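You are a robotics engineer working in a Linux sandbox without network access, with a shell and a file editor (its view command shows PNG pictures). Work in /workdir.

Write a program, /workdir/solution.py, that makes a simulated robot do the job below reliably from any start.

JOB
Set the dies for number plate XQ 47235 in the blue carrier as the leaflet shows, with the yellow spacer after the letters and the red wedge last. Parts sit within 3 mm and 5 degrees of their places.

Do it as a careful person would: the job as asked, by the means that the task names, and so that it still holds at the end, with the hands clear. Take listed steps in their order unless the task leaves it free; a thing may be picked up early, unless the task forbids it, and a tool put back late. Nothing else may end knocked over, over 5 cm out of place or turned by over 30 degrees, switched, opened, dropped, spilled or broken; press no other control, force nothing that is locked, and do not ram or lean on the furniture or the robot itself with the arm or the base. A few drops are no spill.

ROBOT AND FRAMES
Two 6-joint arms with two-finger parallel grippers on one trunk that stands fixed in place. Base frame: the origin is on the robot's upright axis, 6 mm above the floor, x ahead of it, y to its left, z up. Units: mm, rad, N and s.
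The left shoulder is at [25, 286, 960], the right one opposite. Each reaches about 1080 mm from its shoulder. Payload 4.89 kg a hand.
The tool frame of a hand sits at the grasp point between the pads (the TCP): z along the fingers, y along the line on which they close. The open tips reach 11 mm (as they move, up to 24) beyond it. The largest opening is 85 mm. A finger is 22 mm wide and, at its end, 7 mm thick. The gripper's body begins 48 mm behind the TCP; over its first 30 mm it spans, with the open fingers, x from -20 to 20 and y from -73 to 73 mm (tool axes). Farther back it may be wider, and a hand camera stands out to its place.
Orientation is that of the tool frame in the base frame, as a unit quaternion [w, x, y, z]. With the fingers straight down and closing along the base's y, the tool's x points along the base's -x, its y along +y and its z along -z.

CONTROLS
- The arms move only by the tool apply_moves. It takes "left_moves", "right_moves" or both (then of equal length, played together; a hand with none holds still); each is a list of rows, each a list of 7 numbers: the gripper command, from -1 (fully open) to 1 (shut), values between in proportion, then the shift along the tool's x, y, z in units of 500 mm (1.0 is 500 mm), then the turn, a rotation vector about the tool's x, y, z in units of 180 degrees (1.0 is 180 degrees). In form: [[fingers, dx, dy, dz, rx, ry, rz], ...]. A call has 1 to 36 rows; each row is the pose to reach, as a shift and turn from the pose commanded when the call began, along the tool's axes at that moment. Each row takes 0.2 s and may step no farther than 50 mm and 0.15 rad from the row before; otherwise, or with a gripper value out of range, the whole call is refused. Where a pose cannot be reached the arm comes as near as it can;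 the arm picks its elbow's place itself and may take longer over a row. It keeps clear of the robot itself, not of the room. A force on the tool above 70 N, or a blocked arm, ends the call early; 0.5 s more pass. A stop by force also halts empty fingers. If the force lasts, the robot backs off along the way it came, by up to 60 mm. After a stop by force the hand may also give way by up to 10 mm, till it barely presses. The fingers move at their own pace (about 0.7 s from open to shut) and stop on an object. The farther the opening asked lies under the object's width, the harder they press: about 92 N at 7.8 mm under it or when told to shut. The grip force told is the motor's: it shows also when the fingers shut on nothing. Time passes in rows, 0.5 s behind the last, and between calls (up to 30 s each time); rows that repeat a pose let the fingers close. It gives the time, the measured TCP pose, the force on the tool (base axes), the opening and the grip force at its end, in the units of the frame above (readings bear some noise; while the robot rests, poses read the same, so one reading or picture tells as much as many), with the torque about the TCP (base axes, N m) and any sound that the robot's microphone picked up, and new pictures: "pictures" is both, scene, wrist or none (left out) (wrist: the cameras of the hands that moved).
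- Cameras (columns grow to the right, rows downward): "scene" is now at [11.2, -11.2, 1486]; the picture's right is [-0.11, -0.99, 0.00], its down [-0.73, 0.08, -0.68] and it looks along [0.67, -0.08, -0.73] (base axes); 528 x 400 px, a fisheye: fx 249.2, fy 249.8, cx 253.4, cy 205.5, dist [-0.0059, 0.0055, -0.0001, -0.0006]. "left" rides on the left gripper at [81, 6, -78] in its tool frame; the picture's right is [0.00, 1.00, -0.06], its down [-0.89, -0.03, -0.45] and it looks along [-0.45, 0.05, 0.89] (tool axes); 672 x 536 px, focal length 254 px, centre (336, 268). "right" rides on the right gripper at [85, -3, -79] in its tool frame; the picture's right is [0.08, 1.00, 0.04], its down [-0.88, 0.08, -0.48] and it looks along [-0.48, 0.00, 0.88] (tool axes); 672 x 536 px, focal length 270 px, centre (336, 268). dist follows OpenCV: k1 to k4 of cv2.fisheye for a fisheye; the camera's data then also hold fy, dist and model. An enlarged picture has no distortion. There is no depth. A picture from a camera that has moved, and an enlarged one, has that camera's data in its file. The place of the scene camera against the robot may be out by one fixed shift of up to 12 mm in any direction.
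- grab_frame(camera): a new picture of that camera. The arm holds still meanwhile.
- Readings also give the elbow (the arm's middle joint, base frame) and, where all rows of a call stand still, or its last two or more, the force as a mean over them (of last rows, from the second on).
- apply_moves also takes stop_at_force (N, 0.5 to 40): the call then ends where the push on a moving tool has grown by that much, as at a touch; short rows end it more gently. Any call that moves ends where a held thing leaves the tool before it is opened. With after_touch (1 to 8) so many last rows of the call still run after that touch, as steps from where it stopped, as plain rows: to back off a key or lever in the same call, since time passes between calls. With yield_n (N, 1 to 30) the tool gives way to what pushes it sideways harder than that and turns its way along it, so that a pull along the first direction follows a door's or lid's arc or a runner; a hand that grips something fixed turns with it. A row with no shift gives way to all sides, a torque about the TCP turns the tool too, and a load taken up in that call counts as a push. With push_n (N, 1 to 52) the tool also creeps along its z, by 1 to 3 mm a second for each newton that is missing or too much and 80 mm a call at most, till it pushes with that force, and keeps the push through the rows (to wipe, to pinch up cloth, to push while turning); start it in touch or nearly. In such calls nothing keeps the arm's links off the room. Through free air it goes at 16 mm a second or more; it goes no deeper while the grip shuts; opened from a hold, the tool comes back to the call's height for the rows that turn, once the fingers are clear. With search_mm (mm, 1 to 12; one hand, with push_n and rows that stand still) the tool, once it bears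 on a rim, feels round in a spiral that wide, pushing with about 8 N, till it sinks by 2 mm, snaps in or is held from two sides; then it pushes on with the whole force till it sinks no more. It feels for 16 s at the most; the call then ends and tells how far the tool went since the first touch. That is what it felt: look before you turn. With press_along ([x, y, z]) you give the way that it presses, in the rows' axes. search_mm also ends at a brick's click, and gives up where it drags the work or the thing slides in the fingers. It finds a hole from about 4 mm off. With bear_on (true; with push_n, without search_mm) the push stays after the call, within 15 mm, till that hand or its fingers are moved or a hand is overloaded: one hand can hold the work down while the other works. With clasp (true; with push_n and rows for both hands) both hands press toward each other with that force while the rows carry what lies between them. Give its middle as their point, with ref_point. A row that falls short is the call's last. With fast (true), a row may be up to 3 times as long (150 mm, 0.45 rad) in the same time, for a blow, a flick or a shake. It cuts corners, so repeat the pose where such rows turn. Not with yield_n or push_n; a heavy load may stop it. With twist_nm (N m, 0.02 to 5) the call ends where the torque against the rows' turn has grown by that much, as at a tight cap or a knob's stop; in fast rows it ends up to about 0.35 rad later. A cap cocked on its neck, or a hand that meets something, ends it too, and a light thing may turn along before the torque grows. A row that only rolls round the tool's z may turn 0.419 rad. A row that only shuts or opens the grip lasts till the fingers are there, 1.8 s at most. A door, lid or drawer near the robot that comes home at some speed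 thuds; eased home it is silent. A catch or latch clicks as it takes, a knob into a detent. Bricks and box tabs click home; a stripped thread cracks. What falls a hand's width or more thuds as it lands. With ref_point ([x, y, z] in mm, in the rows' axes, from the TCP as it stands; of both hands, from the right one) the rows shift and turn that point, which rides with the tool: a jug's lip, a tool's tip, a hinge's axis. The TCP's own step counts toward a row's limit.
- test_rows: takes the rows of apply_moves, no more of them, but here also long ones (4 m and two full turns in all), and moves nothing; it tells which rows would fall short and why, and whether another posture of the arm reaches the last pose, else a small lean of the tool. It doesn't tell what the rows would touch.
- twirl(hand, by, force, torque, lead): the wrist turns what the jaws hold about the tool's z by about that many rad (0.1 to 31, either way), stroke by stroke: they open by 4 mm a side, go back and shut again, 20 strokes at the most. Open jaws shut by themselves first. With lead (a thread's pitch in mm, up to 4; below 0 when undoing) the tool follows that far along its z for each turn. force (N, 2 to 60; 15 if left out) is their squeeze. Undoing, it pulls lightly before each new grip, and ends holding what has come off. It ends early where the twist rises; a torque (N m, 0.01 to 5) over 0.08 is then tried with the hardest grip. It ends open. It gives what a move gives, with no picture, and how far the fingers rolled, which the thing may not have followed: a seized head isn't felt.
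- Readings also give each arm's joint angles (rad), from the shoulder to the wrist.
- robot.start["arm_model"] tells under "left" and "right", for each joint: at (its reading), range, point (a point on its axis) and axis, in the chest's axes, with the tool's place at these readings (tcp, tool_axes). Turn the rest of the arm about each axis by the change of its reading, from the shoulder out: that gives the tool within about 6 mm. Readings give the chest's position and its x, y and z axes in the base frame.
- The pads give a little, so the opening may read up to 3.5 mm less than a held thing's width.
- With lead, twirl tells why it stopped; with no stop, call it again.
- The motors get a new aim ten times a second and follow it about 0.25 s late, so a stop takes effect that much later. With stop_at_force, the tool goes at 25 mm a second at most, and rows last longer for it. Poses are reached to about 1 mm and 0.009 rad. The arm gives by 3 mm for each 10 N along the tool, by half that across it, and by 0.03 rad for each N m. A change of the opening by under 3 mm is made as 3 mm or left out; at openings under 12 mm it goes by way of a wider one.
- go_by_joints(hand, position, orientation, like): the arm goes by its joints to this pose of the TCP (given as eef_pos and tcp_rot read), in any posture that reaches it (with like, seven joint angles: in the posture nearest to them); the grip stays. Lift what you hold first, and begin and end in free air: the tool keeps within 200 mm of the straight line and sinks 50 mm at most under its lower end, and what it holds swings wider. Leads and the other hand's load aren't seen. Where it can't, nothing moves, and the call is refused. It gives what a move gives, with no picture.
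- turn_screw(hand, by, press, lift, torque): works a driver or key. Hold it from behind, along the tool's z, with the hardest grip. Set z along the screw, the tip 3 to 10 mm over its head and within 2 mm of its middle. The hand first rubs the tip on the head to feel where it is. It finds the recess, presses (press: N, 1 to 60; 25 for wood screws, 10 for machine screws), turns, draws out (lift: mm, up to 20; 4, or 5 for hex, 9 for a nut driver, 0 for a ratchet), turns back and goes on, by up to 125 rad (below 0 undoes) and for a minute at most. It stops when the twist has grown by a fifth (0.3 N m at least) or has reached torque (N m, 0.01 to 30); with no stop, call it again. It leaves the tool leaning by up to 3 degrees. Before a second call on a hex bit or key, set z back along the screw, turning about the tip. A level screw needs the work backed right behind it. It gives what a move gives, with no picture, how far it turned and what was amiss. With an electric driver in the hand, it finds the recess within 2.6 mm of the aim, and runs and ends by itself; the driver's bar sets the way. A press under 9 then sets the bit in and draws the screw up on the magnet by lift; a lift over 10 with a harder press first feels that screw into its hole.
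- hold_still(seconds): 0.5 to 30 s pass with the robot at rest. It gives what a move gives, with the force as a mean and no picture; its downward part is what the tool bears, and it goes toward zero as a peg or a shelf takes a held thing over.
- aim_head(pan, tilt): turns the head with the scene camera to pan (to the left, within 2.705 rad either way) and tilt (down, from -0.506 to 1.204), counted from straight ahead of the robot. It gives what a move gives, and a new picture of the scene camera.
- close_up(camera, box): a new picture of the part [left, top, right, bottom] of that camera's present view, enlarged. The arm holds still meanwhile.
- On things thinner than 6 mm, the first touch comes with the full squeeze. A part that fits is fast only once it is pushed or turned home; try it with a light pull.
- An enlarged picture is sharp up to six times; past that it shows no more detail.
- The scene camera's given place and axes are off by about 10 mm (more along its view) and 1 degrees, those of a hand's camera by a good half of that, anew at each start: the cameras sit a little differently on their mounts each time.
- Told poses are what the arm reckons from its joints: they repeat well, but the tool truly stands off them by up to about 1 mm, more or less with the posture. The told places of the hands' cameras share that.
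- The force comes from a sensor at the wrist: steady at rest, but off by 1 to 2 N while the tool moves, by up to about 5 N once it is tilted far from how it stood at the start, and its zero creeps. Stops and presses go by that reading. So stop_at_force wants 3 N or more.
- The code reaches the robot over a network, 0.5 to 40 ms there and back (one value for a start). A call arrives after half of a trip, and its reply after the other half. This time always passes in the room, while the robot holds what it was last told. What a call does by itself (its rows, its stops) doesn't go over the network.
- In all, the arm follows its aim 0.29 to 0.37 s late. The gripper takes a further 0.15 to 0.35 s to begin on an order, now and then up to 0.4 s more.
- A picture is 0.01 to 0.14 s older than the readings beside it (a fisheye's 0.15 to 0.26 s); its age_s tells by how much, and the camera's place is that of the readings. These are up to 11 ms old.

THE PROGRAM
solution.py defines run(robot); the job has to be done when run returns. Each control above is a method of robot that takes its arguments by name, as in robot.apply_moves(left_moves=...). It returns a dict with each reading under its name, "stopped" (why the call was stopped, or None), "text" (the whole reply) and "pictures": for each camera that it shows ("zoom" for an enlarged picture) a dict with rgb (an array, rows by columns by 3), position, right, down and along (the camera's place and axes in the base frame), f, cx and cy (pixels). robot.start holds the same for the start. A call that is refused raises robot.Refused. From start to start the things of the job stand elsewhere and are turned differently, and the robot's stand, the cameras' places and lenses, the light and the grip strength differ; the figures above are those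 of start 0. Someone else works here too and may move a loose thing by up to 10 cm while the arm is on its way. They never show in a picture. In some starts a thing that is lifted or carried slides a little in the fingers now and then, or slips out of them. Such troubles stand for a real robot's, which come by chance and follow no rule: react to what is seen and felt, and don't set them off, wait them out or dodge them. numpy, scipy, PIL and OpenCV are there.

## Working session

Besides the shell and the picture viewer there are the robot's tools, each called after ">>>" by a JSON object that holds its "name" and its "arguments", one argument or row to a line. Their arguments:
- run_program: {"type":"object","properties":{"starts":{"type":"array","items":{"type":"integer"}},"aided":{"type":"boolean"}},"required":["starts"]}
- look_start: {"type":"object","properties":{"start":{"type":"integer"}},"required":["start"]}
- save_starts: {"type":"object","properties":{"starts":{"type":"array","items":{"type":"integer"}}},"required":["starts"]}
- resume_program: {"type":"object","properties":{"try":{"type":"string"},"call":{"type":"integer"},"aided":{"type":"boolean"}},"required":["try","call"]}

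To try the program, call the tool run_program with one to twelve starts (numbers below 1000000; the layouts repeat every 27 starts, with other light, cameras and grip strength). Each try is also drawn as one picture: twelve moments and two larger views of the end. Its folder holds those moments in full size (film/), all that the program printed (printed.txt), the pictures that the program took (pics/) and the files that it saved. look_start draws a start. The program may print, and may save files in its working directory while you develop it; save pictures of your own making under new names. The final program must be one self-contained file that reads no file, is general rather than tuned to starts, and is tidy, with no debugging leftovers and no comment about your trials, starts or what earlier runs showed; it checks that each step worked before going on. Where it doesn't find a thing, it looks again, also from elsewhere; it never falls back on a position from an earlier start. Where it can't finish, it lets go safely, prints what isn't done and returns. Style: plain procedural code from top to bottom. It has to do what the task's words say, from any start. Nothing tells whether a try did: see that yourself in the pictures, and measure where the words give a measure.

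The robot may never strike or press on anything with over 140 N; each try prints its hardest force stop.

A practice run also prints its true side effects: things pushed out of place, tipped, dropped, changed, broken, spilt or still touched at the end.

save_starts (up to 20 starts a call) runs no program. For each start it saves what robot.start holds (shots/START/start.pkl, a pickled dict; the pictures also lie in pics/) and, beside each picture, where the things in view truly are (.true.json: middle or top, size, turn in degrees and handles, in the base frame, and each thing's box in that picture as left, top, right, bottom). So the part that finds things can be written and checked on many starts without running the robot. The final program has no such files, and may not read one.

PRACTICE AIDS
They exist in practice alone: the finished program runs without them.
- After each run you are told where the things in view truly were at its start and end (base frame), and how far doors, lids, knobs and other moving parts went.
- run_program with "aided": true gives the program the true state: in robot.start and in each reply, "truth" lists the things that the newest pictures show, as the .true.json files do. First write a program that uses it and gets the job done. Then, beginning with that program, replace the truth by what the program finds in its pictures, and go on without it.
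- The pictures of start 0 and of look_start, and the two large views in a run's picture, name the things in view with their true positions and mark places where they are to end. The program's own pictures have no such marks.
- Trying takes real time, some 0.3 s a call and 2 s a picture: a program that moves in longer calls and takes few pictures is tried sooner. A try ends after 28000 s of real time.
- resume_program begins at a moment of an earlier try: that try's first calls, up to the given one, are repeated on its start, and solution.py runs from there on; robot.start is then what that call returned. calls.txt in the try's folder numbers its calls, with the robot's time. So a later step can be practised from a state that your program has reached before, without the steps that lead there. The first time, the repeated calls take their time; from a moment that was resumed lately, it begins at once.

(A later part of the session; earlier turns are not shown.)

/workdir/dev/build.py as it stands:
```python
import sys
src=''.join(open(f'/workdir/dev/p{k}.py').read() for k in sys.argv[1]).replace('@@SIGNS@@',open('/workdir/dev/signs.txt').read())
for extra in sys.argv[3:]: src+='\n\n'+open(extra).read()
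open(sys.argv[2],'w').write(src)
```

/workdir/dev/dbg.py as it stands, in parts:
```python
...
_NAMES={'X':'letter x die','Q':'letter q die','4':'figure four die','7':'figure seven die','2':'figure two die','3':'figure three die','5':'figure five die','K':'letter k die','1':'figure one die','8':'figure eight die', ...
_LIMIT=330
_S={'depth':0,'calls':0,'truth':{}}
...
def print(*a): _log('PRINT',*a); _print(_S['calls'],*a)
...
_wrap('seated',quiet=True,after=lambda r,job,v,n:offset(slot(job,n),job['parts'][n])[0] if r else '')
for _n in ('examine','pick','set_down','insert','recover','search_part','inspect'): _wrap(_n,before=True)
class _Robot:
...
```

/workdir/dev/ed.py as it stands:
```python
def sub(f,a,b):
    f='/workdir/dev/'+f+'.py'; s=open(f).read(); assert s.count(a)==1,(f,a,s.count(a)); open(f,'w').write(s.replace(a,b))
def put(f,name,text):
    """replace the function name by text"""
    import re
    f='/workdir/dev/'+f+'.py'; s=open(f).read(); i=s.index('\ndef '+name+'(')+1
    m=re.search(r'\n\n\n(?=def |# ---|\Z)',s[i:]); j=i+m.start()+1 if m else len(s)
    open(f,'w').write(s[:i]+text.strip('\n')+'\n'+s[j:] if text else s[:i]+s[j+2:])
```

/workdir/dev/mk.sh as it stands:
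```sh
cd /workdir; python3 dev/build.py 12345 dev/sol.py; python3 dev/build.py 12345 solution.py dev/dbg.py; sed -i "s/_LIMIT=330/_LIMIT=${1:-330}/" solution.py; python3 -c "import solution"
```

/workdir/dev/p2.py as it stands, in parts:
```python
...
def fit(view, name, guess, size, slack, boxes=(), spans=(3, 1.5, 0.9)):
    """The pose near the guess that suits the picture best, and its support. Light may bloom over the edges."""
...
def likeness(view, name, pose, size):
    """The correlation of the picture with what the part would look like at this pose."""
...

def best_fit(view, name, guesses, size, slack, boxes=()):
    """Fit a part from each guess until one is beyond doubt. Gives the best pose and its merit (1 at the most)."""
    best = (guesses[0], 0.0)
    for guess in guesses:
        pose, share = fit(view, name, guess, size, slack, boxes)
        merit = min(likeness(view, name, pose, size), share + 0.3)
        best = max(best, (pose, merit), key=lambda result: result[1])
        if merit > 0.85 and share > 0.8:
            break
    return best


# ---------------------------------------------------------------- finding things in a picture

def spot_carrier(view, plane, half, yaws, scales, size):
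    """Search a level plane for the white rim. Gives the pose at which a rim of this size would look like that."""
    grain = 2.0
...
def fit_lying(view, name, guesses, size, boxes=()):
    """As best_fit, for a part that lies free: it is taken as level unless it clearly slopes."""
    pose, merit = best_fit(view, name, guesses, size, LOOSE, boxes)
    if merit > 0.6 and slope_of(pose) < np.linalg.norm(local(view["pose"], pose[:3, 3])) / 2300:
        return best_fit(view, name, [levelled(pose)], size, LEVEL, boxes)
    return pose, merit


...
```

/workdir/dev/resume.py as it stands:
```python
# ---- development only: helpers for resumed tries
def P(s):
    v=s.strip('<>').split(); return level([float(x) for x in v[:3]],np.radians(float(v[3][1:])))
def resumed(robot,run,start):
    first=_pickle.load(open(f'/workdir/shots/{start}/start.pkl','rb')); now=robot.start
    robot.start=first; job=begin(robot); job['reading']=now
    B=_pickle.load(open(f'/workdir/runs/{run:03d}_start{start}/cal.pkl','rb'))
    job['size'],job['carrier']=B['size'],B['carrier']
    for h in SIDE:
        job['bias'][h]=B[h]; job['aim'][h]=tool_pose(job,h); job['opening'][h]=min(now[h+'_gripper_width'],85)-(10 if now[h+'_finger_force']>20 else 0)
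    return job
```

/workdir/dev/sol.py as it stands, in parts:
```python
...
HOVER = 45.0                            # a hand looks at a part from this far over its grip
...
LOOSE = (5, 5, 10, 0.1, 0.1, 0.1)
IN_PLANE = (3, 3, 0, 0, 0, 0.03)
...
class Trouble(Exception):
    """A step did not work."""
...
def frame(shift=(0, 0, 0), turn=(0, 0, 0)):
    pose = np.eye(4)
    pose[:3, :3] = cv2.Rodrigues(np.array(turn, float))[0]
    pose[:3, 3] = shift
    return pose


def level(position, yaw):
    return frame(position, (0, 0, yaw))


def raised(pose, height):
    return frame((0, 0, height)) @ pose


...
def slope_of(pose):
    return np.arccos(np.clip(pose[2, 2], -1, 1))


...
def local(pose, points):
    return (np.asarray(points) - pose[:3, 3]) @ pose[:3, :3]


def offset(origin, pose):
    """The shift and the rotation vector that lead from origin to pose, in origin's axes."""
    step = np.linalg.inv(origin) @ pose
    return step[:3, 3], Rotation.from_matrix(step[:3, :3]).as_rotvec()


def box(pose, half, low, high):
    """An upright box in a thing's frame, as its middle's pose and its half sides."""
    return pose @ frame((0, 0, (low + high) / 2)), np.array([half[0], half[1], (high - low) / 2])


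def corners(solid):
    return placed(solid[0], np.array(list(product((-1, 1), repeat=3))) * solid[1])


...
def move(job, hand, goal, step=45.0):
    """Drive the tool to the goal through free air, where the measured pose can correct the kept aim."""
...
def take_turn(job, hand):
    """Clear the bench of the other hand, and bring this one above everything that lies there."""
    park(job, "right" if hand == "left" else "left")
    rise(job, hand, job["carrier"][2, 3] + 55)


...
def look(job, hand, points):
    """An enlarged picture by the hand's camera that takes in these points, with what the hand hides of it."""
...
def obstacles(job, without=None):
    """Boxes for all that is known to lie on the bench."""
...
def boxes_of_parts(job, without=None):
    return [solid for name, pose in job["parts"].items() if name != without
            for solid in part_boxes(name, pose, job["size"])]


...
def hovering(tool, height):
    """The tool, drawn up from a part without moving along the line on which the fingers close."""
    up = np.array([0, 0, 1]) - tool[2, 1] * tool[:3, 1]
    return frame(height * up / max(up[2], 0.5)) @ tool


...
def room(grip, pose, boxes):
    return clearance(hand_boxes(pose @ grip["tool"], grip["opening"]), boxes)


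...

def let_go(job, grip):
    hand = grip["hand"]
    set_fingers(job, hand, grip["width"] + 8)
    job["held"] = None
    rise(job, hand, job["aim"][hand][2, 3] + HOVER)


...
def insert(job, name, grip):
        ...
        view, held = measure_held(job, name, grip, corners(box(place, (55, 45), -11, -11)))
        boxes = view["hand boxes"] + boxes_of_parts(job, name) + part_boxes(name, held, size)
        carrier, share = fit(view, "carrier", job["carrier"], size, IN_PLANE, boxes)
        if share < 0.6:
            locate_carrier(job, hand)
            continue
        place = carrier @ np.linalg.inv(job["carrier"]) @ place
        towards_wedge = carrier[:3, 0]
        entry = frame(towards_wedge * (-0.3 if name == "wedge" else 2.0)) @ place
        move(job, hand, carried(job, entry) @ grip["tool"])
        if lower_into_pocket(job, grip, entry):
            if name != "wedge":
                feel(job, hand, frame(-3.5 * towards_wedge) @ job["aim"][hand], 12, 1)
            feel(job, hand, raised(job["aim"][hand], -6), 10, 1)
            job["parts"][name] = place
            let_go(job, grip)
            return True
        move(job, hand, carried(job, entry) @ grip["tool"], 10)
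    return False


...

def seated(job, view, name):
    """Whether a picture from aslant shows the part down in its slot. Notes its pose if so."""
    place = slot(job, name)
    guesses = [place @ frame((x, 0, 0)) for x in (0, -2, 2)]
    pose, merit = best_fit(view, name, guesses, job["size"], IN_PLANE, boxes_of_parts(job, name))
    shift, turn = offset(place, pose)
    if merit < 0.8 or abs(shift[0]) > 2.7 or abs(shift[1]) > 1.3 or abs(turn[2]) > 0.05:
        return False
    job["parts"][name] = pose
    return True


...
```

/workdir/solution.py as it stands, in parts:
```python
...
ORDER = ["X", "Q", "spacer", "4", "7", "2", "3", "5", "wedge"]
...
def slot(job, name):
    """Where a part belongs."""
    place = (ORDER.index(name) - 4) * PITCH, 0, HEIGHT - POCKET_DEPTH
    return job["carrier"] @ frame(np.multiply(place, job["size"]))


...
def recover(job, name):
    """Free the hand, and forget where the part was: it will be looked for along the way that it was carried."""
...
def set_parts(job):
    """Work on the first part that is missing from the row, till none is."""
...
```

```bash
cd /workdir && cat > /tmp/e6.py <<'E'
from ed import *
put('p2','best_fit','''
def best_fit(view, name, guesses, size, slack, boxes=()):
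    """Fit a part from each guess until one is beyond doubt; a later guess has to do clearly better.

    Gives the pose and its merit, which is 1 at the most.
    """
    best, bar = (guesses[0], 0.0), 0.0
    for guess in guesses:
        pose, share = fit(view, name, guess, size, slack, boxes)
        merit = min(likeness(view, name, pose, size), share + 0.3)
        if merit + 0.3 * share > bar:
            best, bar = (pose, merit), merit + 0.3 * share + 0.02
        if merit > 0.85 and share > 0.8:
            break
    return best
''')
put('p5','examine','''
def look_closely(job, hand, name):
    """A picture of a part from the hovering hand, with guesses at its pose and the boxes that may hide it."""
    pose = job["parts"][name]
    view = look(job, hand, corners(box(pose, (32, 42), 0, 0)))
    guesses = [pose @ frame((x, y, 0)) for x, y in ((0, 0), (3, 0), (-3, 0), (0, 3), (0, -3))]
    return view, guesses, view["hand boxes"] + boxes_of_parts(job, name)


def examine(job, name, grip):
    """Hover over a part and measure it, if its top shows from there. Tells whether the grip can go ahead."""
    hand, guess, size = grip["hand"], job["parts"][name], job["size"]
    tool = hovering(guess @ grip["tool"], HOVER)
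    take_turn(job, hand)
    job["opening"][hand] = grip["opening"]
    move(job, hand, tool)
    eye = local(guess, (tool @ job["mount"][hand])[:3, 3])
    if eye[2] < 0.55 * np.linalg.norm(eye) or slope_of(guess) > 0.9:
        return True
    view, guesses, boxes = look_closely(job, hand, name)
    pose, merit = fit_lying(view, name, guesses, size, boxes)
    if merit < 0.85:
        raise Trouble(f"{name} is not where it was")
    if name == "X":     # it looks nearly the same when turned half round
        ways = [pose, fit_lying(view, name, [pose @ level((0, 0, 0), np.pi)], size, boxes)[0]]
        pose = max(ways, key=lambda way: fit(view, name, way, size, IN_PLANE, boxes)[1] - slope_of(way))
    job["parts"][name] = pose
    shift, turn = offset(guess, pose)
    planned, measured = (room(grip, place, obstacles(job, name)) for place in (guess, pose))
    return np.linalg.norm(shift) < 6 and np.linalg.norm(turn) < 0.08 and measured > min(planned, 1.5) - 0.5
''')
sub('p5','''def seated(job, view, name):''','''def check_flat(job, hand, name):
    """See from close by that the part which was just let go lies flat on the pocket's floor."""
    view, guesses, boxes = look_closely(job, hand, name)
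    pose, merit = best_fit(view, name, guesses, job["size"], LOOSE, boxes)
    if merit < 0.75 or slope_of(pose) > np.radians(3) or pose[2, 3] > guesses[0][2, 3] + 1.8:
        raise Trouble(f"{name} does not lie flat in its slot")


def seated(job, view, name):''')
sub('p5','''            let_go(job, grip)
            return True''','''            let_go(job, grip)
            check_flat(job, hand, name)
            return True''')
sub('p5','(-0.3 if name == "wedge" else 2.0)','(-0.9 if name == "wedge" else 2.0)')
sub('dbg',"for _n in ('examine',","for _n in ('check_flat','examine',")
E
PYTHONPATH=dev python3 /tmp/e6.py; bash dev/mk.sh 600; cut -c1-200 runs/018_start9/log.txt | awk '$1>=28 && $1<=70' | grep -v "see_carr"; cut -c1-200 runs/018_start10/log.txt | awk '$1>=115 && $1<=160' | grep -v "find_parts\|seated"
```

```text
 28 true_cameras  -> True <871.9 114.9 756.3 y-84.4 s0.0> size 1.0185 [-2.1  0.2 -6.8] [0.15, -0.45, 0.01] [ 4.9  0.3 -2.5] [0.62, 0.01, 0.07] found/support 1.00/1.00 1.00/0.89 1.00/1.00 1.00/0.99 1.0
 30 find_parts view#30 <946.2 -284.8 754.5 y-84.4 s0.0> (150 185) -> 2<840.3 -223.1 754.7 y103.0 s0.0> wedge<803.5 -174.7 749.5 y130.7 s0.0> 
 32 find_parts view#32 <919.9 -16.1 754.5 y-84.4 s0.0> (150 185) -> 3<792.7 38.6 754.5 y-167.3 s0.0> 8<930.9 -96.0 754.6 y-84.4 s0.0> 4<999.3 -108.8 754.8 y-85.1 s0.0> X<1012.0 -5.2 753.7 y-171.6 s0.0
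 35 find_parts view#35 <893.6 252.7 754.5 y-84.4 s0.0> (150 185) -> K<808.0 325.1 753.9 y-84.4 s0.0> 5<778.4 143.8 755.0 y-147.8 s0.0> 1<889.5 333.0 754.0 y-84.4 s0.0> Q<976.9 321.0 753.7 y-73.3 s0.0>
 37 find_parts view#37 <867.4 521.4 754.5 y-84.4 s0.0> (150 185) -> spacer<740.0 443.9 754.0 y-77.4 s0.0> 7<933.6 452.0 752.4 y61.8 s0.0> 
 37 measure_pan -> None <900.9 116.7 736.0 y-84.4 s0.0> [804. 328.]
 37 plan  X -> ({left w54 m6.5 tilt-50.0 tcp[21.2  0.   8.6]} <781.1 231.6 754.5 y-174.4 s0.0>) 
 37 examine  X {left w54 m6.5 tilt-50.0 tcp[21.2  0.   8.6]}
 39     TRUTH letter x die [968.0, -33.0, 747.0] -177.0 0 [737.0, 758.0] 
 40  best_fit -> (<1012.0 -5.2 753.7 y-171.6 s0.0> 0.00) X view#40 moved [-0.  0.  0.]
 40 PRINT Trying again: X is not where it was.
 40 recover  X
 40 search_part  X ([1012.    -5.2  753.7])
 45  find_parts view#45 <1012.0 -5.2 754.5 y-84.4 s0.0> (130 130) -> 8<931.1 -95.4 755.0 y-84.5 s0.0> 4<1000.3 -108.4 754.2 y-85.1 s0.0> X<969.1 -33.0 753.8 y3.0 s0.0> 
 45 plan  X -> ({right w54 m3.5 tilt20.0 tcp[-8.2  0.  13.2]} <781.1 231.6 754.5 y5.6 s0.0>) 
 45 examine  X {right w54 m3.5 tilt20.0 tcp[-8.2  0.  13.2]}
 47  best_fit -> (<969.1 -33.0 754.4 y3.2 s0.3> 0.94) X view#47 moved [-0.   0.1  0.6]
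 47  best_fit -> (<969.1 -32.9 754.4 y2.9 s0.0> 0.94) X view#47 moved [-0.  0.  0.]
 47  best_fit -> (<969.2 -32.9 754.2 y-177.1 s0.1> 0.95) X view#47 moved [-0.1 -0.  -0.2]
 47  best_fit -> (<969.2 -32.9 754.2 y-177.0 s0.0> 0.95) X view#47 moved [-0.  0. -0.]
 47  fit -> (<969.1 -32.9 754.4 y2.9 s0.0> 0.82) X view#47 moved [0. 0. 0.]
 47  fit -> (<969.2 -32.9 754.2 y-177.0 s0.0> 0.96) X view#47 moved [0. 0. 0.]
 47 = -> False 
 47 plan  X -> ({right w54 m3.5 tilt-20.0 tcp[ 8.2  0.  13.2]} <781.1 231.6 754.5 y-174.4 s0.0>) 
 47 examine  X {right w54 m3.5 tilt-20.0 tcp[ 8.2  0.  13.2]}
 50  best_fit -> (<968.1 -33.9 754.2 y-176.8 s1.3> 0.99) X view#50 moved [1.2 0.9 0. ]
 50  best_fit -> (<968.0 -33.9 753.9 y-177.1 s0.0> 0.99) X view#50 moved [ 0.1  0.  -0.3]
 50  best_fit -> (<968.0 -34.4 753.3 y2.1 s3.8> 0.97) X view#50 moved [ 0.  -0.4 -0.6]
 50  best_fit -> (<968.0 -34.0 753.8 y2.9 s0.0> 0.95) X view#50 moved [0.  0.3 0.5]
 50  fit -> (<968.0 -33.9 753.9 y-177.1 s0.0> 0.99) X view#50 moved [-0.  0.  0.]
 50  fit -> (<968.0 -34.0 753.8 y3.0 s0.0> 0.78) X view#50 moved [-0.  0.  0.]
 50 = -> True 
 50 pick  X {right w54 m3.5 tilt-20.0 tcp[ 8.2  0.  13.2]}
 52  feel  right <959.8 -34.4 767.1 y2.9 s160.0> -> 0.46 at <959.5 -34.1 767.3 y3.2 s159.9> F[0.0, -0.6, 0.6] w61.1/0 
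 53  set_fingers  right 43.78 -> None at <959.5 -34.1 767.3 y3.2 s159.9> F[0.3, -0.2, 0.8] w53.6/78 
 54     TRUTH letter x die [968.0, -34.0, 759.0] -177.0 0 [749.0, 770.0] 
 55     TRUTH letter x die [968.0, -34.0, 792.0] -177.0 0 [782.0, 803.0] 
 55 set_down  X {right w54 m3.5 tilt-20.0 tcp[ 8.2  0.  13.2]} <781.1 231.6 754.5 y-174.4 s0.0>
 56     TRUTH letter x die [782.0, 232.0, 794.0] -175.0 0 [783.0, 805.0] 
 57      TRUTH letter x die [782.0, 232.0, 747.0] -175.0 0 [737.0, 758.0] 
 57  feel  right <773.0 230.8 762.7 y5.6 s160.0> -> 4.57 at <773.6 231.2 767.2 y5.3 s159.9> F[0.5, -0.2, 0.9] w53.6/78 stopped in row 21 (right hand): the force on the tool changed by as much as was a
 58  set_fingers  right 61.78 -> None at <773.6 231.2 767.2 y5.3 s159.9> F[0.1, -0.4, 0.5] w62.4/0 
 59 plan  X -> ({left w54 m6.5 tilt-0.0 tcp[ 0.  0. 11.]} None) 
 59 examine  X {left w54 m6.5 tilt-0.0 tcp[ 0.  0. 11.]}
 61    play short <570.8 -269.8 998.3 y-137.2 s175.4> at <572.1 -269.8 1000.0 y-137.1 s175.5> F[0.4, -0.3, -0.2] w62.4/0  None
 62    play short <510.0 -420.1 1049.9 y180.0 s180.0> at <511.3 -420.0 1052.3 y179.9 s179.6> F[0.1, 0.0, -0.1] w62.4/0  None
 66  best_fit -> (<782.2 231.9 753.8 y-174.7 s0.3> 0.96) X view#66 moved [-1.1 -0.2 -0.7]
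 66  best_fit -> (<782.2 231.9 753.8 y-174.8 s0.0> 0.96) X view#66 moved [-0.  0.  0.]
 66  best_fit -> (<782.2 231.7 753.6 y4.5 s1.2> 0.92) X view#66 moved [-0.  -0.3 -0.2]
 66  best_fit -> (<782.4 231.9 754.0 y5.1 s0.0> 0.91) X view#66 moved [0.2 0.2 0.4]
 66  fit -> (<782.2 231.9 753.8 y-174.8 s0.0> 0.98) X view#66 moved [0. 0. 0.]
 66  fit -> (<782.4 231.9 754.0 y5.1 s0.0> 0.81) X view#66 moved [ 0. -0.  0.]
 66 = -> True 
 66 pick  X {left w54 m6.5 tilt-0.0 tcp[ 0.  0. 11.]}
 68  feel  left <782.2 231.9 764.8 y5.2 s180.0> -> 0.48 at <782.4 232.3 764.6 y5.0 s179.8> F[-1.1, -0.3, 0.3] w67.1/0 
 69  set_fingers  left 43.78 -> None at <782.4 232.2 764.8 y5.0 s179.8> F[-1.5, -1.0, 0.9] w53.6/77 
 70     TRUTH letter x die [782.0, 232.0, 759.0] -175.0 0 [748.0, 770.0] 
115  feel  left <922.6 137.9 777.2 y-70.7 s172.0> -> 0.61 at <923.1 137.7 777.4 y-70.4 s172.3> F[-0.7, 0.4, 1.8] w65.9/0 
116  set_fingers  left 43.29 -> None at <923.2 137.9 777.6 y-70.4 s172.3> F[-0.3, 1.2, 1.9] w53.1/66 
117    play short <922.6 137.9 789.2 y-70.7 s172.0> at <922.9 137.7 789.6 y-70.4 s172.3> F[-0.1, 0.2, 1.0] w43.2/0 stopped in row 3 (left hand): the held thing left the tool; the commanded pose is now
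117 PRINT Trying again: the left hand did not get through: stopped in row 3 (left hand): the held thing left the tool; the commanded pose is now the measured one.
117 recover  7
118  set_fingers  left 61.29 -> None at <922.9 137.7 789.5 y-70.4 s172.3> F[0.0, 0.2, 1.3] w61.1/0 
119 search_part  7 ([923.6 135.  764.6])
121 plan  7 -> ({left w53 m6.5 tilt8.0 tcp[ 3.  -0.  12.6]} None) 
121 examine  7 {left w53 m6.5 tilt8.0 tcp[ 3.  -0.  12.6]}
123  best_fit -> (<926.2 134.2 765.1 y110.5 s0.6> 0.93) 7 view#123 moved [-0.7  0.2  1.4]
123  best_fit -> (<926.3 134.1 764.9 y110.2 s0.0> 0.93) 7 view#123 moved [-0.2 -0.  -0.2]
123 = -> True 
123 pick  7 {left w53 m6.5 tilt8.0 tcp[ 3.  -0.  12.6]}
125  feel  left <925.2 136.9 777.5 y110.2 s172.0> -> 0.42 at <925.1 137.0 777.1 y110.0 s172.0> F[0.4, 0.5, 0.7] w66.4/0 
126  set_fingers  left 43.29 -> None at <924.9 136.9 777.5 y110.2 s172.0> F[0.5, -0.7, 2.0] w53.1/65 
127     TRUTH figure seven die [926.0, 134.0, 770.0] 110.0 0 [759.0, 780.0] 
128     TRUTH figure seven die [926.0, 134.0, 803.0] 110.0 0 [793.0, 814.0] 
128 insert  7 {left w53 m6.5 tilt8.0 tcp[ 3.  -0.  12.6]}
129     TRUTH figure seven die [826.0, 176.0, 798.0] -95.0 1 [788.0, 809.0] 
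130     TRUTH figure seven die [821.0, 178.0, 798.0] -88.0 1 [787.0, 809.0] 
131   best_fit -> (<820.3 179.1 805.6 y-87.3 s1.2> 0.96) 7 view#131 moved [ 0.1 -0.8 -4.4]
131  measure_held  7 {left w53 m6.5 tilt6.9 tcp[ 2.6  0.8 17. ]} -> (view#131 <820.3 179.1 805.6 y-87.3 s1.2>) {left w53 m6.5 tilt6.9 tcp[ 2.6  0.8 17. ]}
131  fit -> (<820.8 147.6 767.1 y-87.4 s0.0> 0.98) carrier view#131 moved [-0.  -1.2  0. ]
132     TRUTH figure seven die [822.0, 144.0, 803.0] -88.0 0 [793.0, 814.0] 
133      TRUTH figure seven die [821.0, 144.0, 773.0] -88.0 0 [762.0, 783.0] 
133  feel  left <821.8 143.0 797.0 y-87.6 s173.1> -> 0.24 at <821.6 143.0 797.1 y-87.5 s173.0> F[0.9, -0.4, -0.6] w53.1/66 
134      TRUTH figure seven die [821.0, 147.0, 773.0] -88.0 0 [762.0, 784.0] 
134  feel  left <821.7 146.5 797.0 y-87.6 s173.1> -> 0.46 at <821.4 146.3 797.3 y-87.5 s173.0> F[0.7, -0.2, -1.3] w53.1/65 
135      TRUTH figure seven die [822.0, 147.0, 771.0] -88.0 0 [761.0, 782.0] 
135  feel  left <821.7 146.5 791.0 y-87.6 s173.1> -> 4.54 at <821.9 146.0 795.5 y-87.5 s172.9> F[0.6, -0.3, 0.0] w53.1/65 stopped in row 6 (left hand): the force on the tool changed by as much as was 
136  set_fingers  left 61.29 -> None at <821.9 146.2 795.6 y-87.4 s173.2> F[0.3, -0.8, 0.1] w61.1/0 
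137 = -> True 
137 inspect  left (X Q spacer 4 7)
139  fit -> (<821.7 147.7 767.1 y-87.4 s0.0> 0.98) carrier view#139 moved [-0.1 -0.3  0. ]
139 plan  2 -> ({right w31 m6.5 tilt20.0 tcp[-0.  -6.6  8.9]} <794.0 -54.8 765.3 y-87.4 s0.0>) 
139 examine  2 {right w31 m6.5 tilt20.0 tcp[-0.  -6.6  8.9]}
142  best_fit -> (<947.6 -27.2 765.5 y-92.0 s0.5> 0.96) 2 view#142 moved [-0.2  0.8  0.6]
142  best_fit -> (<947.3 -27.2 765.7 y-92.1 s0.0> 0.95) 2 view#142 moved [-0.  -0.2  0.2]
142 = -> True 
142 pick  2 {right w31 m6.5 tilt20.0 tcp[-0.  -6.6  8.9]}
144  feel  right <940.8 -26.9 774.6 y177.9 s160.0> -> 1.16 at <940.3 -26.0 775.1 y178.1 s160.0> F[-0.6, -0.4, 2.0] w44.5/0 
145      TRUTH figure two die [946.0, -26.0, 758.0] -92.0 0 [747.0, 768.0] 
145  set_fingers  right 21.39 -> None at <940.1 -26.1 775.3 y178.1 s160.0> F[-2.6, -0.8, 3.4] w31.2/64 
146     TRUTH figure two die [946.0, -26.0, 770.0] -92.0 0 [760.0, 781.0] 
147     TRUTH figure two die [947.0, -27.0, 802.0] -92.0 0 [792.0, 813.0] 
147 set_down  2 {right w31 m6.5 tilt20.0 tcp[-0.  -6.6  8.9]} <794.0 -54.8 765.3 y-87.4 s0.0>
148     TRUTH figure two die [793.0, -54.0, 802.0] -88.0 1 [792.0, 813.0] 
149      TRUTH figure two die [793.0, -54.0, 758.0] -88.0 0 [747.0, 768.0] 
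149  feel  right <787.4 -55.1 769.2 y-177.4 s160.0> -> 5.91 at <787.4 -54.6 775.1 y-177.6 s159.9> F[0.2, 0.4, 1.8] w31.2/64 stopped in row 21 (right hand): the force on the tool changed by as much as 
150  set_fingers  right 39.39 -> None at <787.4 -54.6 775.1 y-177.6 s159.9> F[-0.7, 0.0, 1.9] w39.2/0 
151 plan  2 -> ({left w53 m6.5 tilt-0.0 tcp[ 0.   0.  11.2]} None) 
151 examine  2 {left w53 m6.5 tilt-0.0 tcp[ 0.   0.  11.2]}
155  best_fit -> (<794.3 -54.1 764.8 y-87.2 s0.4> 0.97) 2 view#155 moved [-0.6  0.3 -0.5]
155  best_fit -> (<794.3 -54.1 764.9 y-87.4 s0.0> 0.97) 2 view#155 moved [-0.  0.  0.]
155 = -> True 
155 pick  2 {left w53 m6.5 tilt-0.0 tcp[ 0.   0.  11.2]}
157  feel  left <794.3 -54.1 776.1 y92.6 s180.0> -> 0.65 at <794.8 -54.5 776.3 y92.6 s179.9> F[0.2, -0.3, 0.9] w66.4/0 
158  set_fingers  left 43.29 -> None at <794.6 -54.6 776.8 y92.8 s179.8> F[-0.8, -0.5, 2.0] w53.1/66 
159     TRUTH figure two die [794.0, -54.0, 769.0] -88.0 0 [759.0, 780.0] 
160     TRUTH figure two die [794.0, -53.0, 802.0] -88.0 0 [792.0, 813.0] 
160 insert  2 {left w53 m6.5 tilt-0.0 tcp[ 0.   0.  11.2]}
```

```bash
cd /workdir && cat > /tmp/x.py <<'E'
def _run(robot):
    job=resumed(robot,18,6)
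    job['pan']=P('<884.4 -6.2 737.0 y-89.3 s0.0>'); job['pan half']=np.array([392.,160])
    for n in ORDER: job['parts'][n]=slot(job,n)
    job['parts'].update({'K':P('<811.5 201.6 754.4 y-89.3 s0.0>'),'1':P('<891.1 202.5 754.3 y-89.2 s0.0>'),'8':P('<896 -217 754.3 y-89.2 s0.0>')})
    job['set']=ORDER[:-1]
    job['robot'].grab_frame(camera='right')
    try: check_flat(job,'right','wedge')
    except Trouble as e: print(e); recover(job,'wedge')
    set_parts(job); print(job['set'])
E
python3 dev/build.py 12345 solution.py dev/dbg.py dev/resume.py /tmp/x.py; sed -i "s/_LIMIT=330/_LIMIT=80/" solution.py
```

```text
(no output)
```

>>> {"name": "resume_program", "arguments": {
  "try": "018_start6",
  "call": 244,
  "aided": true
}}

```text
start 6: the program ran to its end; ended at 539 s after 23 calls; force stops 0; side effects: none; picture: runs/019_start6/film.png
truly, at the start (base frame, mm): letter x die middle [836.0, -335.0, 748.0], turned 46.0 degrees; letter q die middle [967.0, -323.0, 748.0], turned -82.0 degrees; seal spacer middle [852.0, 293.0, 746.0], turned -139.0 degrees; figure four die middle [786.0, -432.0, 743.0], turned -71.0 degrees; figure seven die middle [1002.0, -238.0, 748.0], turned 45.0 degrees; figure two die middle [941.0, 314.0, 748.0], turned 80.0 degrees; figure three die middle [760.0, -46.0, 748.0], turned 101.0 degrees; figure five die middle [958.0, 183.0, 748.0], turned -24.0 degrees; locking wedge middle [772.0, 255.0, 754.0], turned -95.0 degrees; figure eight die middle [896.0, -217.0, 748.0], turned -89.0 degrees; letter k die middle [812.0, 202.0, 748.0], turned -89.0 degrees
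truly, at the end (base frame, mm): letter x die middle [855.0, 122.0, 761.0], turned -89.0 degrees; letter q die middle [855.0, 90.0, 761.0], turned -89.0 degrees; seal spacer middle [855.0, 58.0, 760.0], turned 91.0 degrees; figure four die middle [855.0, 26.0, 761.0], turned -89.0 degrees; figure seven die middle [856.0, -6.0, 761.0], turned -89.0 degrees; figure two die middle [856.0, -38.0, 761.0], turned -89.0 degrees; figure three die middle [857.0, -70.0, 761.0], turned -89.0 degrees; figure five die middle [857.0, -103.0, 761.0], turned -89.0 degrees; locking wedge middle [858.0, -137.0, 769.0], turned 90.0 degrees; die carrier middle [856.0, -8.0, 747.0], turned -89.0 degrees; die pan middle [884.0, -7.0, 738.0], turned -89.0 degrees; figure one die middle [891.0, 203.0, 748.0], turned -89.0 degrees; letter k die middle [812.0, 202.0, 748.0], turned -89.0 degrees; figure eight die middle [896.0, -217.0, 748.0], turned -89.0 degrees; die leaflet middle [1182.0, 60.0, 865.0], turned -88.0 degrees
2 wedge does not lie flat in its slot
23 ['X', 'Q', 'spacer', '4', '7', '2', '3', '5', 'wedge']
23 real 37 s
```

```bash
cd /workdir && cut -c1-220 runs/019_start6/log.txt
```

```text
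  1    TRUTH letter x die [855.0, 122.0, 761.0] -89.0 0 [750.0, 772.0] [32.0, 54.0, 21.0]
  1    TRUTH letter q die [855.0, 90.0, 761.0] -89.0 0 [750.0, 772.0] [32.0, 54.0, 21.0]
  1    TRUTH seal spacer [855.0, 58.0, 760.0] 91.0 0 [750.0, 769.0] [32.0, 54.0, 18.0]
  1    TRUTH figure four die [855.0, 26.0, 761.0] -89.0 0 [750.0, 772.0] [32.0, 54.0, 21.0]
  1    TRUTH figure seven die [856.0, -6.0, 761.0] -89.0 0 [750.0, 772.0] [32.0, 54.0, 21.0]
  1    TRUTH figure two die [856.0, -38.0, 761.0] -89.0 0 [750.0, 772.0] [32.0, 54.0, 21.0]
  1    TRUTH figure three die [857.0, -70.0, 761.0] -89.0 0 [750.0, 772.0] [32.0, 54.0, 21.0]
  1    TRUTH figure five die [857.0, -103.0, 761.0] -89.0 0 [750.0, 772.0] [32.0, 54.0, 21.0]
  1    TRUTH locking wedge [858.0, -138.0, 770.0] 90.0 5 [751.0, 788.0] [32.0, 54.0, 35.0]
  1    TRUTH figure eight die [896.0, -217.0, 748.0] -89.0 0 [737.0, 758.0] [32.0, 54.0, 21.0]
  1    TRUTH die carrier [856.0, -8.0, 747.0] -89.0 0 [737.0, 757.0] [318.0, 101.0, 20.0]
  1    TRUTH die pan [884.0, -7.0, 738.0] -89.0 0 [732.0, 744.0] [783.0, 318.0, 12.0]
  1    TRUTH figure one die [891.0, 203.0, 748.0] -89.0 0 [737.0, 758.0] [32.0, 54.0, 21.0]
  1    TRUTH letter k die [812.0, 202.0, 748.0] -89.0 0 [737.0, 758.0] [32.0, 54.0, 21.0]
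  1    TRUTH die leaflet [1182.0, 60.0, 865.0] -88.0 0 [732.0, 998.0] [420.0, 193.0, 265.0]
  1 check_flat  right wedge
  2  best_fit -> (<856.9 -137.1 768.8 y-89.4 s6.3> 0.87) wedge view#2 moved [ 0.5 -0.1 -0.3]
  2 PRINT wedge does not lie flat in its slot
  2 recover  wedge
  2 search_part  wedge ([ 857.  -136.6  769.1])
  4  find_parts view#4 <857.0 -136.6 755.6 y-89.3 s0.0> (130 130) -> 5<857.1 -103.0 767.9 y-89.3 s0.0> 3<856.6 -70.1 767.9 y-89.3 s0.0> 8<894.9 -216.5 756.0 y-89.3 s0.0> 2<855.8 -37.8 767.2 y-89.3 s0.0> wedge<860.3 -136.
  4 plan  wedge -> ({right w54 m6.5 tilt8.0 tcp[-3.   0.  12.1]} None) 
  4 examine  wedge {right w54 m6.5 tilt8.0 tcp[-3.   0.  12.1]}
  6  best_fit -> (<856.9 -137.0 769.5 y90.8 s4.9> 0.88) wedge view#6 moved [-0.9  4.   4.1]
  6 = -> False 
  6 plan  wedge -> ({right w54 m6.5 tilt-0.0 tcp[ 0.   0.  10.8]} None) 
  6 examine  wedge {right w54 m6.5 tilt-0.0 tcp[ 0.   0.  10.8]}
  8  best_fit -> (<856.6 -136.9 768.9 y90.6 s4.7> 0.90) wedge view#8 moved [ 0.1  0.3 -0.6]
  8 = -> True 
  8 pick  wedge {right w54 m6.5 tilt-0.0 tcp[ 0.   0.  10.8]}
 10  feel  right <856.6 -137.7 779.7 y-89.4 s175.3> -> 0.20 at <856.5 -137.9 779.8 y-89.4 s175.4> F[-0.2, -0.2, 0.6] w67.3/0 
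 11  set_fingers  right 44.36 -> None at <857.2 -137.7 780.2 y-89.5 s175.5> F[3.3, -0.1, 1.1] w54.3/48 
 12     TRUTH locking wedge [857.0, -138.0, 781.0] 90.0 5 [762.0, 800.0] 
 13     TRUTH locking wedge [857.0, -138.0, 803.0] 90.0 5 [784.0, 822.0] 
 13 insert  wedge {right w54 m6.5 tilt-0.0 tcp[ 0.   0.  10.8]}
 14     TRUTH locking wedge [857.0, -105.0, 802.0] 91.0 0 [784.0, 819.0] 
 15   best_fit -> (<855.7 -104.0 800.9 y90.9 s0.4> 0.87) wedge view#15 moved [ 0.3  0.8 -0.6]
 15  measure_held  wedge {right w54 m6.5 tilt-0.2 tcp[-0.2 -0.8 11.4]} -> (view#15 <855.7 -104.0 800.9 y90.9 s0.4>) {right w54 m6.5 tilt-0.2 tcp[-0.2 -0.8 11.4]}
 15  fit -> (<855.1 -7.5 757.5 y-89.4 s0.0> 0.99) carrier view#15 moved [-0.  -0.3  0. ]
 16     TRUTH locking wedge [857.0, -137.0, 801.0] 90.0 0 [784.0, 819.0] 
 17      TRUTH locking wedge [858.0, -137.0, 772.0] 91.0 0 [754.0, 789.0] 
 17  feel  right <857.3 -136.0 782.0 y-89.4 s179.8> -> 0.46 at <857.6 -136.1 782.3 y-89.5 s179.7> F[-0.2, -0.2, -0.6] w54.3/48 
 18      TRUTH locking wedge [858.0, -137.0, 769.0] 90.0 0 [751.0, 786.0] 
 18  feel  right <857.3 -136.0 776.0 y-89.4 s179.8> -> 3.15 at <857.5 -136.1 779.1 y-89.5 s179.7> F[-2.7, -0.3, 5.4] w54.3/48 
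 19     play short <857.3 -136.0 776.0 y-89.4 s179.8> at <857.4 -136.1 779.1 y-89.5 s179.7> F[-0.5, 0.2, -0.2] w62.3/0  None
 19  set_fingers  right 62.36 -> None at <857.4 -136.1 779.1 y-89.5 s179.7> F[-0.5, 0.2, -0.2] w62.3/0 
 20  check_flat  right wedge
 21   best_fit -> (<856.7 -136.0 767.9 y90.6 s0.2> 0.90) wedge view#21 moved [ 0.6 -0.2 -1.2]
 21 = -> True 
 21 inspect  right (X Q spacer 4 7 2 3 5 wedge)
 23  fit -> (<855.6 -7.1 757.5 y-89.3 s0.0> 1.00) carrier view#23 moved [-0.4  0.2  0. ]
 23  seated  view#23 X -> True [0.3 0.4 0. ]
 23  seated  view#23 Q -> True [-0.2  0.5  0. ]
 23  seated  view#23 spacer -> True [-0.4 -0.   0. ]
 23  seated  view#23 4 -> True [-0.9  0.1  0. ]
 23  seated  view#23 7 -> True [-1.2  0.5  0. ]
 23  seated  view#23 2 -> True [-1.4  0.   0. ]
 23  seated  view#23 3 -> True [-1.8  0.6  0. ]
 23  seated  view#23 5 -> True [-1.2  0.6  0. ]
 23  seated  view#23 wedge -> True [-0.6  0.1  0. ]
 23 PRINT ['X', 'Q', 'spacer', '4', '7', '2', '3', '5', 'wedge']
 23 PRINT real 37 s
```

```bash
cd /workdir && cat > /tmp/e7.py <<'E'
from ed import *
sub('p5','raised(job["aim"][hand], -6), 10, 1)','raised(job["aim"][hand], -10), 13, 1)')
E
PYTHONPATH=dev python3 /tmp/e7.py; bash dev/mk.sh 600
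cat > dev/ev.py <<'E'
# evaluate aided logs: final true offsets, tilts, margins of the program's own checks
import glob,re,sys,numpy as np
O=['letter x die','letter q die','seal spacer','figure four die','figure seven die','figure two die','figure three die','figure five die','locking wedge']
for f in sorted(sum((glob.glob('/workdir/runs/%s*/log.txt'%a) for a in sys.argv[1:]),[])):
    T={};T0={};flat=[];seat=[];prev='';fmax=0;cf=[]
    for l in open(f):
        m=re.search(r'TRUTH (.*?) \[(.*?)\] (\S+) (\S+) \[(.*?)\] ?(\[.*\])?',l)
        if m: T[m[1]]=(np.array(eval(m[2])),float(m[3]),float(m[4]),eval(m[5])); T0.setdefault(m[1],T[m[1]]+(m[6],))
        m=re.search(r'best_fit -> \(<.* s(\S+)> ([\d.]+)\) .*moved \[(.*)\]',l)
        if m and 'check_flat' in prev: flat.append((float(m[1]),float(m[2]),float(m[3].split()[2])))
        m=re.search(r'seated .*-> (\w+) (\[(.*)\])?',l)
        if m: seat.append([float(x) for x in m[3].split()] if m[1]=='True' else [9,9,9])
        m=re.search(r' F\[(.*?)\]',l)
        if m: fmax=max(fmax,np.linalg.norm(eval(m[1])))
        m=re.search(r'fit -> \(<.*> ([\d.]+)\) carrier',l)
        if m: cf.append(float(m[1]))
        if 'TRUTH' not in l: prev=l
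    flat=np.array(flat or [[0,0,0]]); seat=np.array(seat or [[0,0,0]])
    s='%s flat: slope<%.1f merit>%.2f dz %.1f..%.1f | seat x %.1f..%.1f y %.1f..%.1f | carrier>%.2f F%.0f'%(f.split('/')[-2],flat[:,0].max(),flat[:,1].min(),flat[:,2].min(),flat[:,2].max(),seat[:,0].min(),seat[:,0].max(),seat[:,1].min(),seat[:,1].max(),min(cf or [0]),fmax)
    if T: s+=' | moved: '+' '.join('%s %.0f'%(n,np.linalg.norm(T[n][0]-T0[n][0])) for n in T if n not in O and np.linalg.norm(T[n][0]-T0[n][0])>0)
    print(s)
E
python3 dev/ev.py 018
```

```text
018_start10 flat: slope<0.0 merit>0.00 dz 0.0..0.0 | seat x -2.3..0.7 y -0.8..0.2 | carrier>0.90 F10 | moved: 
018_start14 flat: slope<0.0 merit>0.00 dz 0.0..0.0 | seat x -1.9..0.5 y -0.5..0.6 | carrier>0.98 F9 | moved: 
018_start5 flat: slope<0.0 merit>0.00 dz 0.0..0.0 | seat x -1.9..-0.0 y -0.5..0.5 | carrier>0.99 F8 | moved: 
018_start6 flat: slope<0.0 merit>0.00 dz 0.0..0.0 | seat x -1.7..2.0 y -0.2..0.6 | carrier>0.98 F7 | moved: 
018_start8 flat: slope<0.0 merit>0.00 dz 0.0..0.0 | seat x -1.9..0.0 y -0.4..0.5 | carrier>0.96 F9 | moved: 
018_start9 flat: slope<0.0 merit>0.00 dz 0.0..0.0 | seat x -1.4..0.5 y -0.4..0.8 | carrier>0.97 F10 | moved: 
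```

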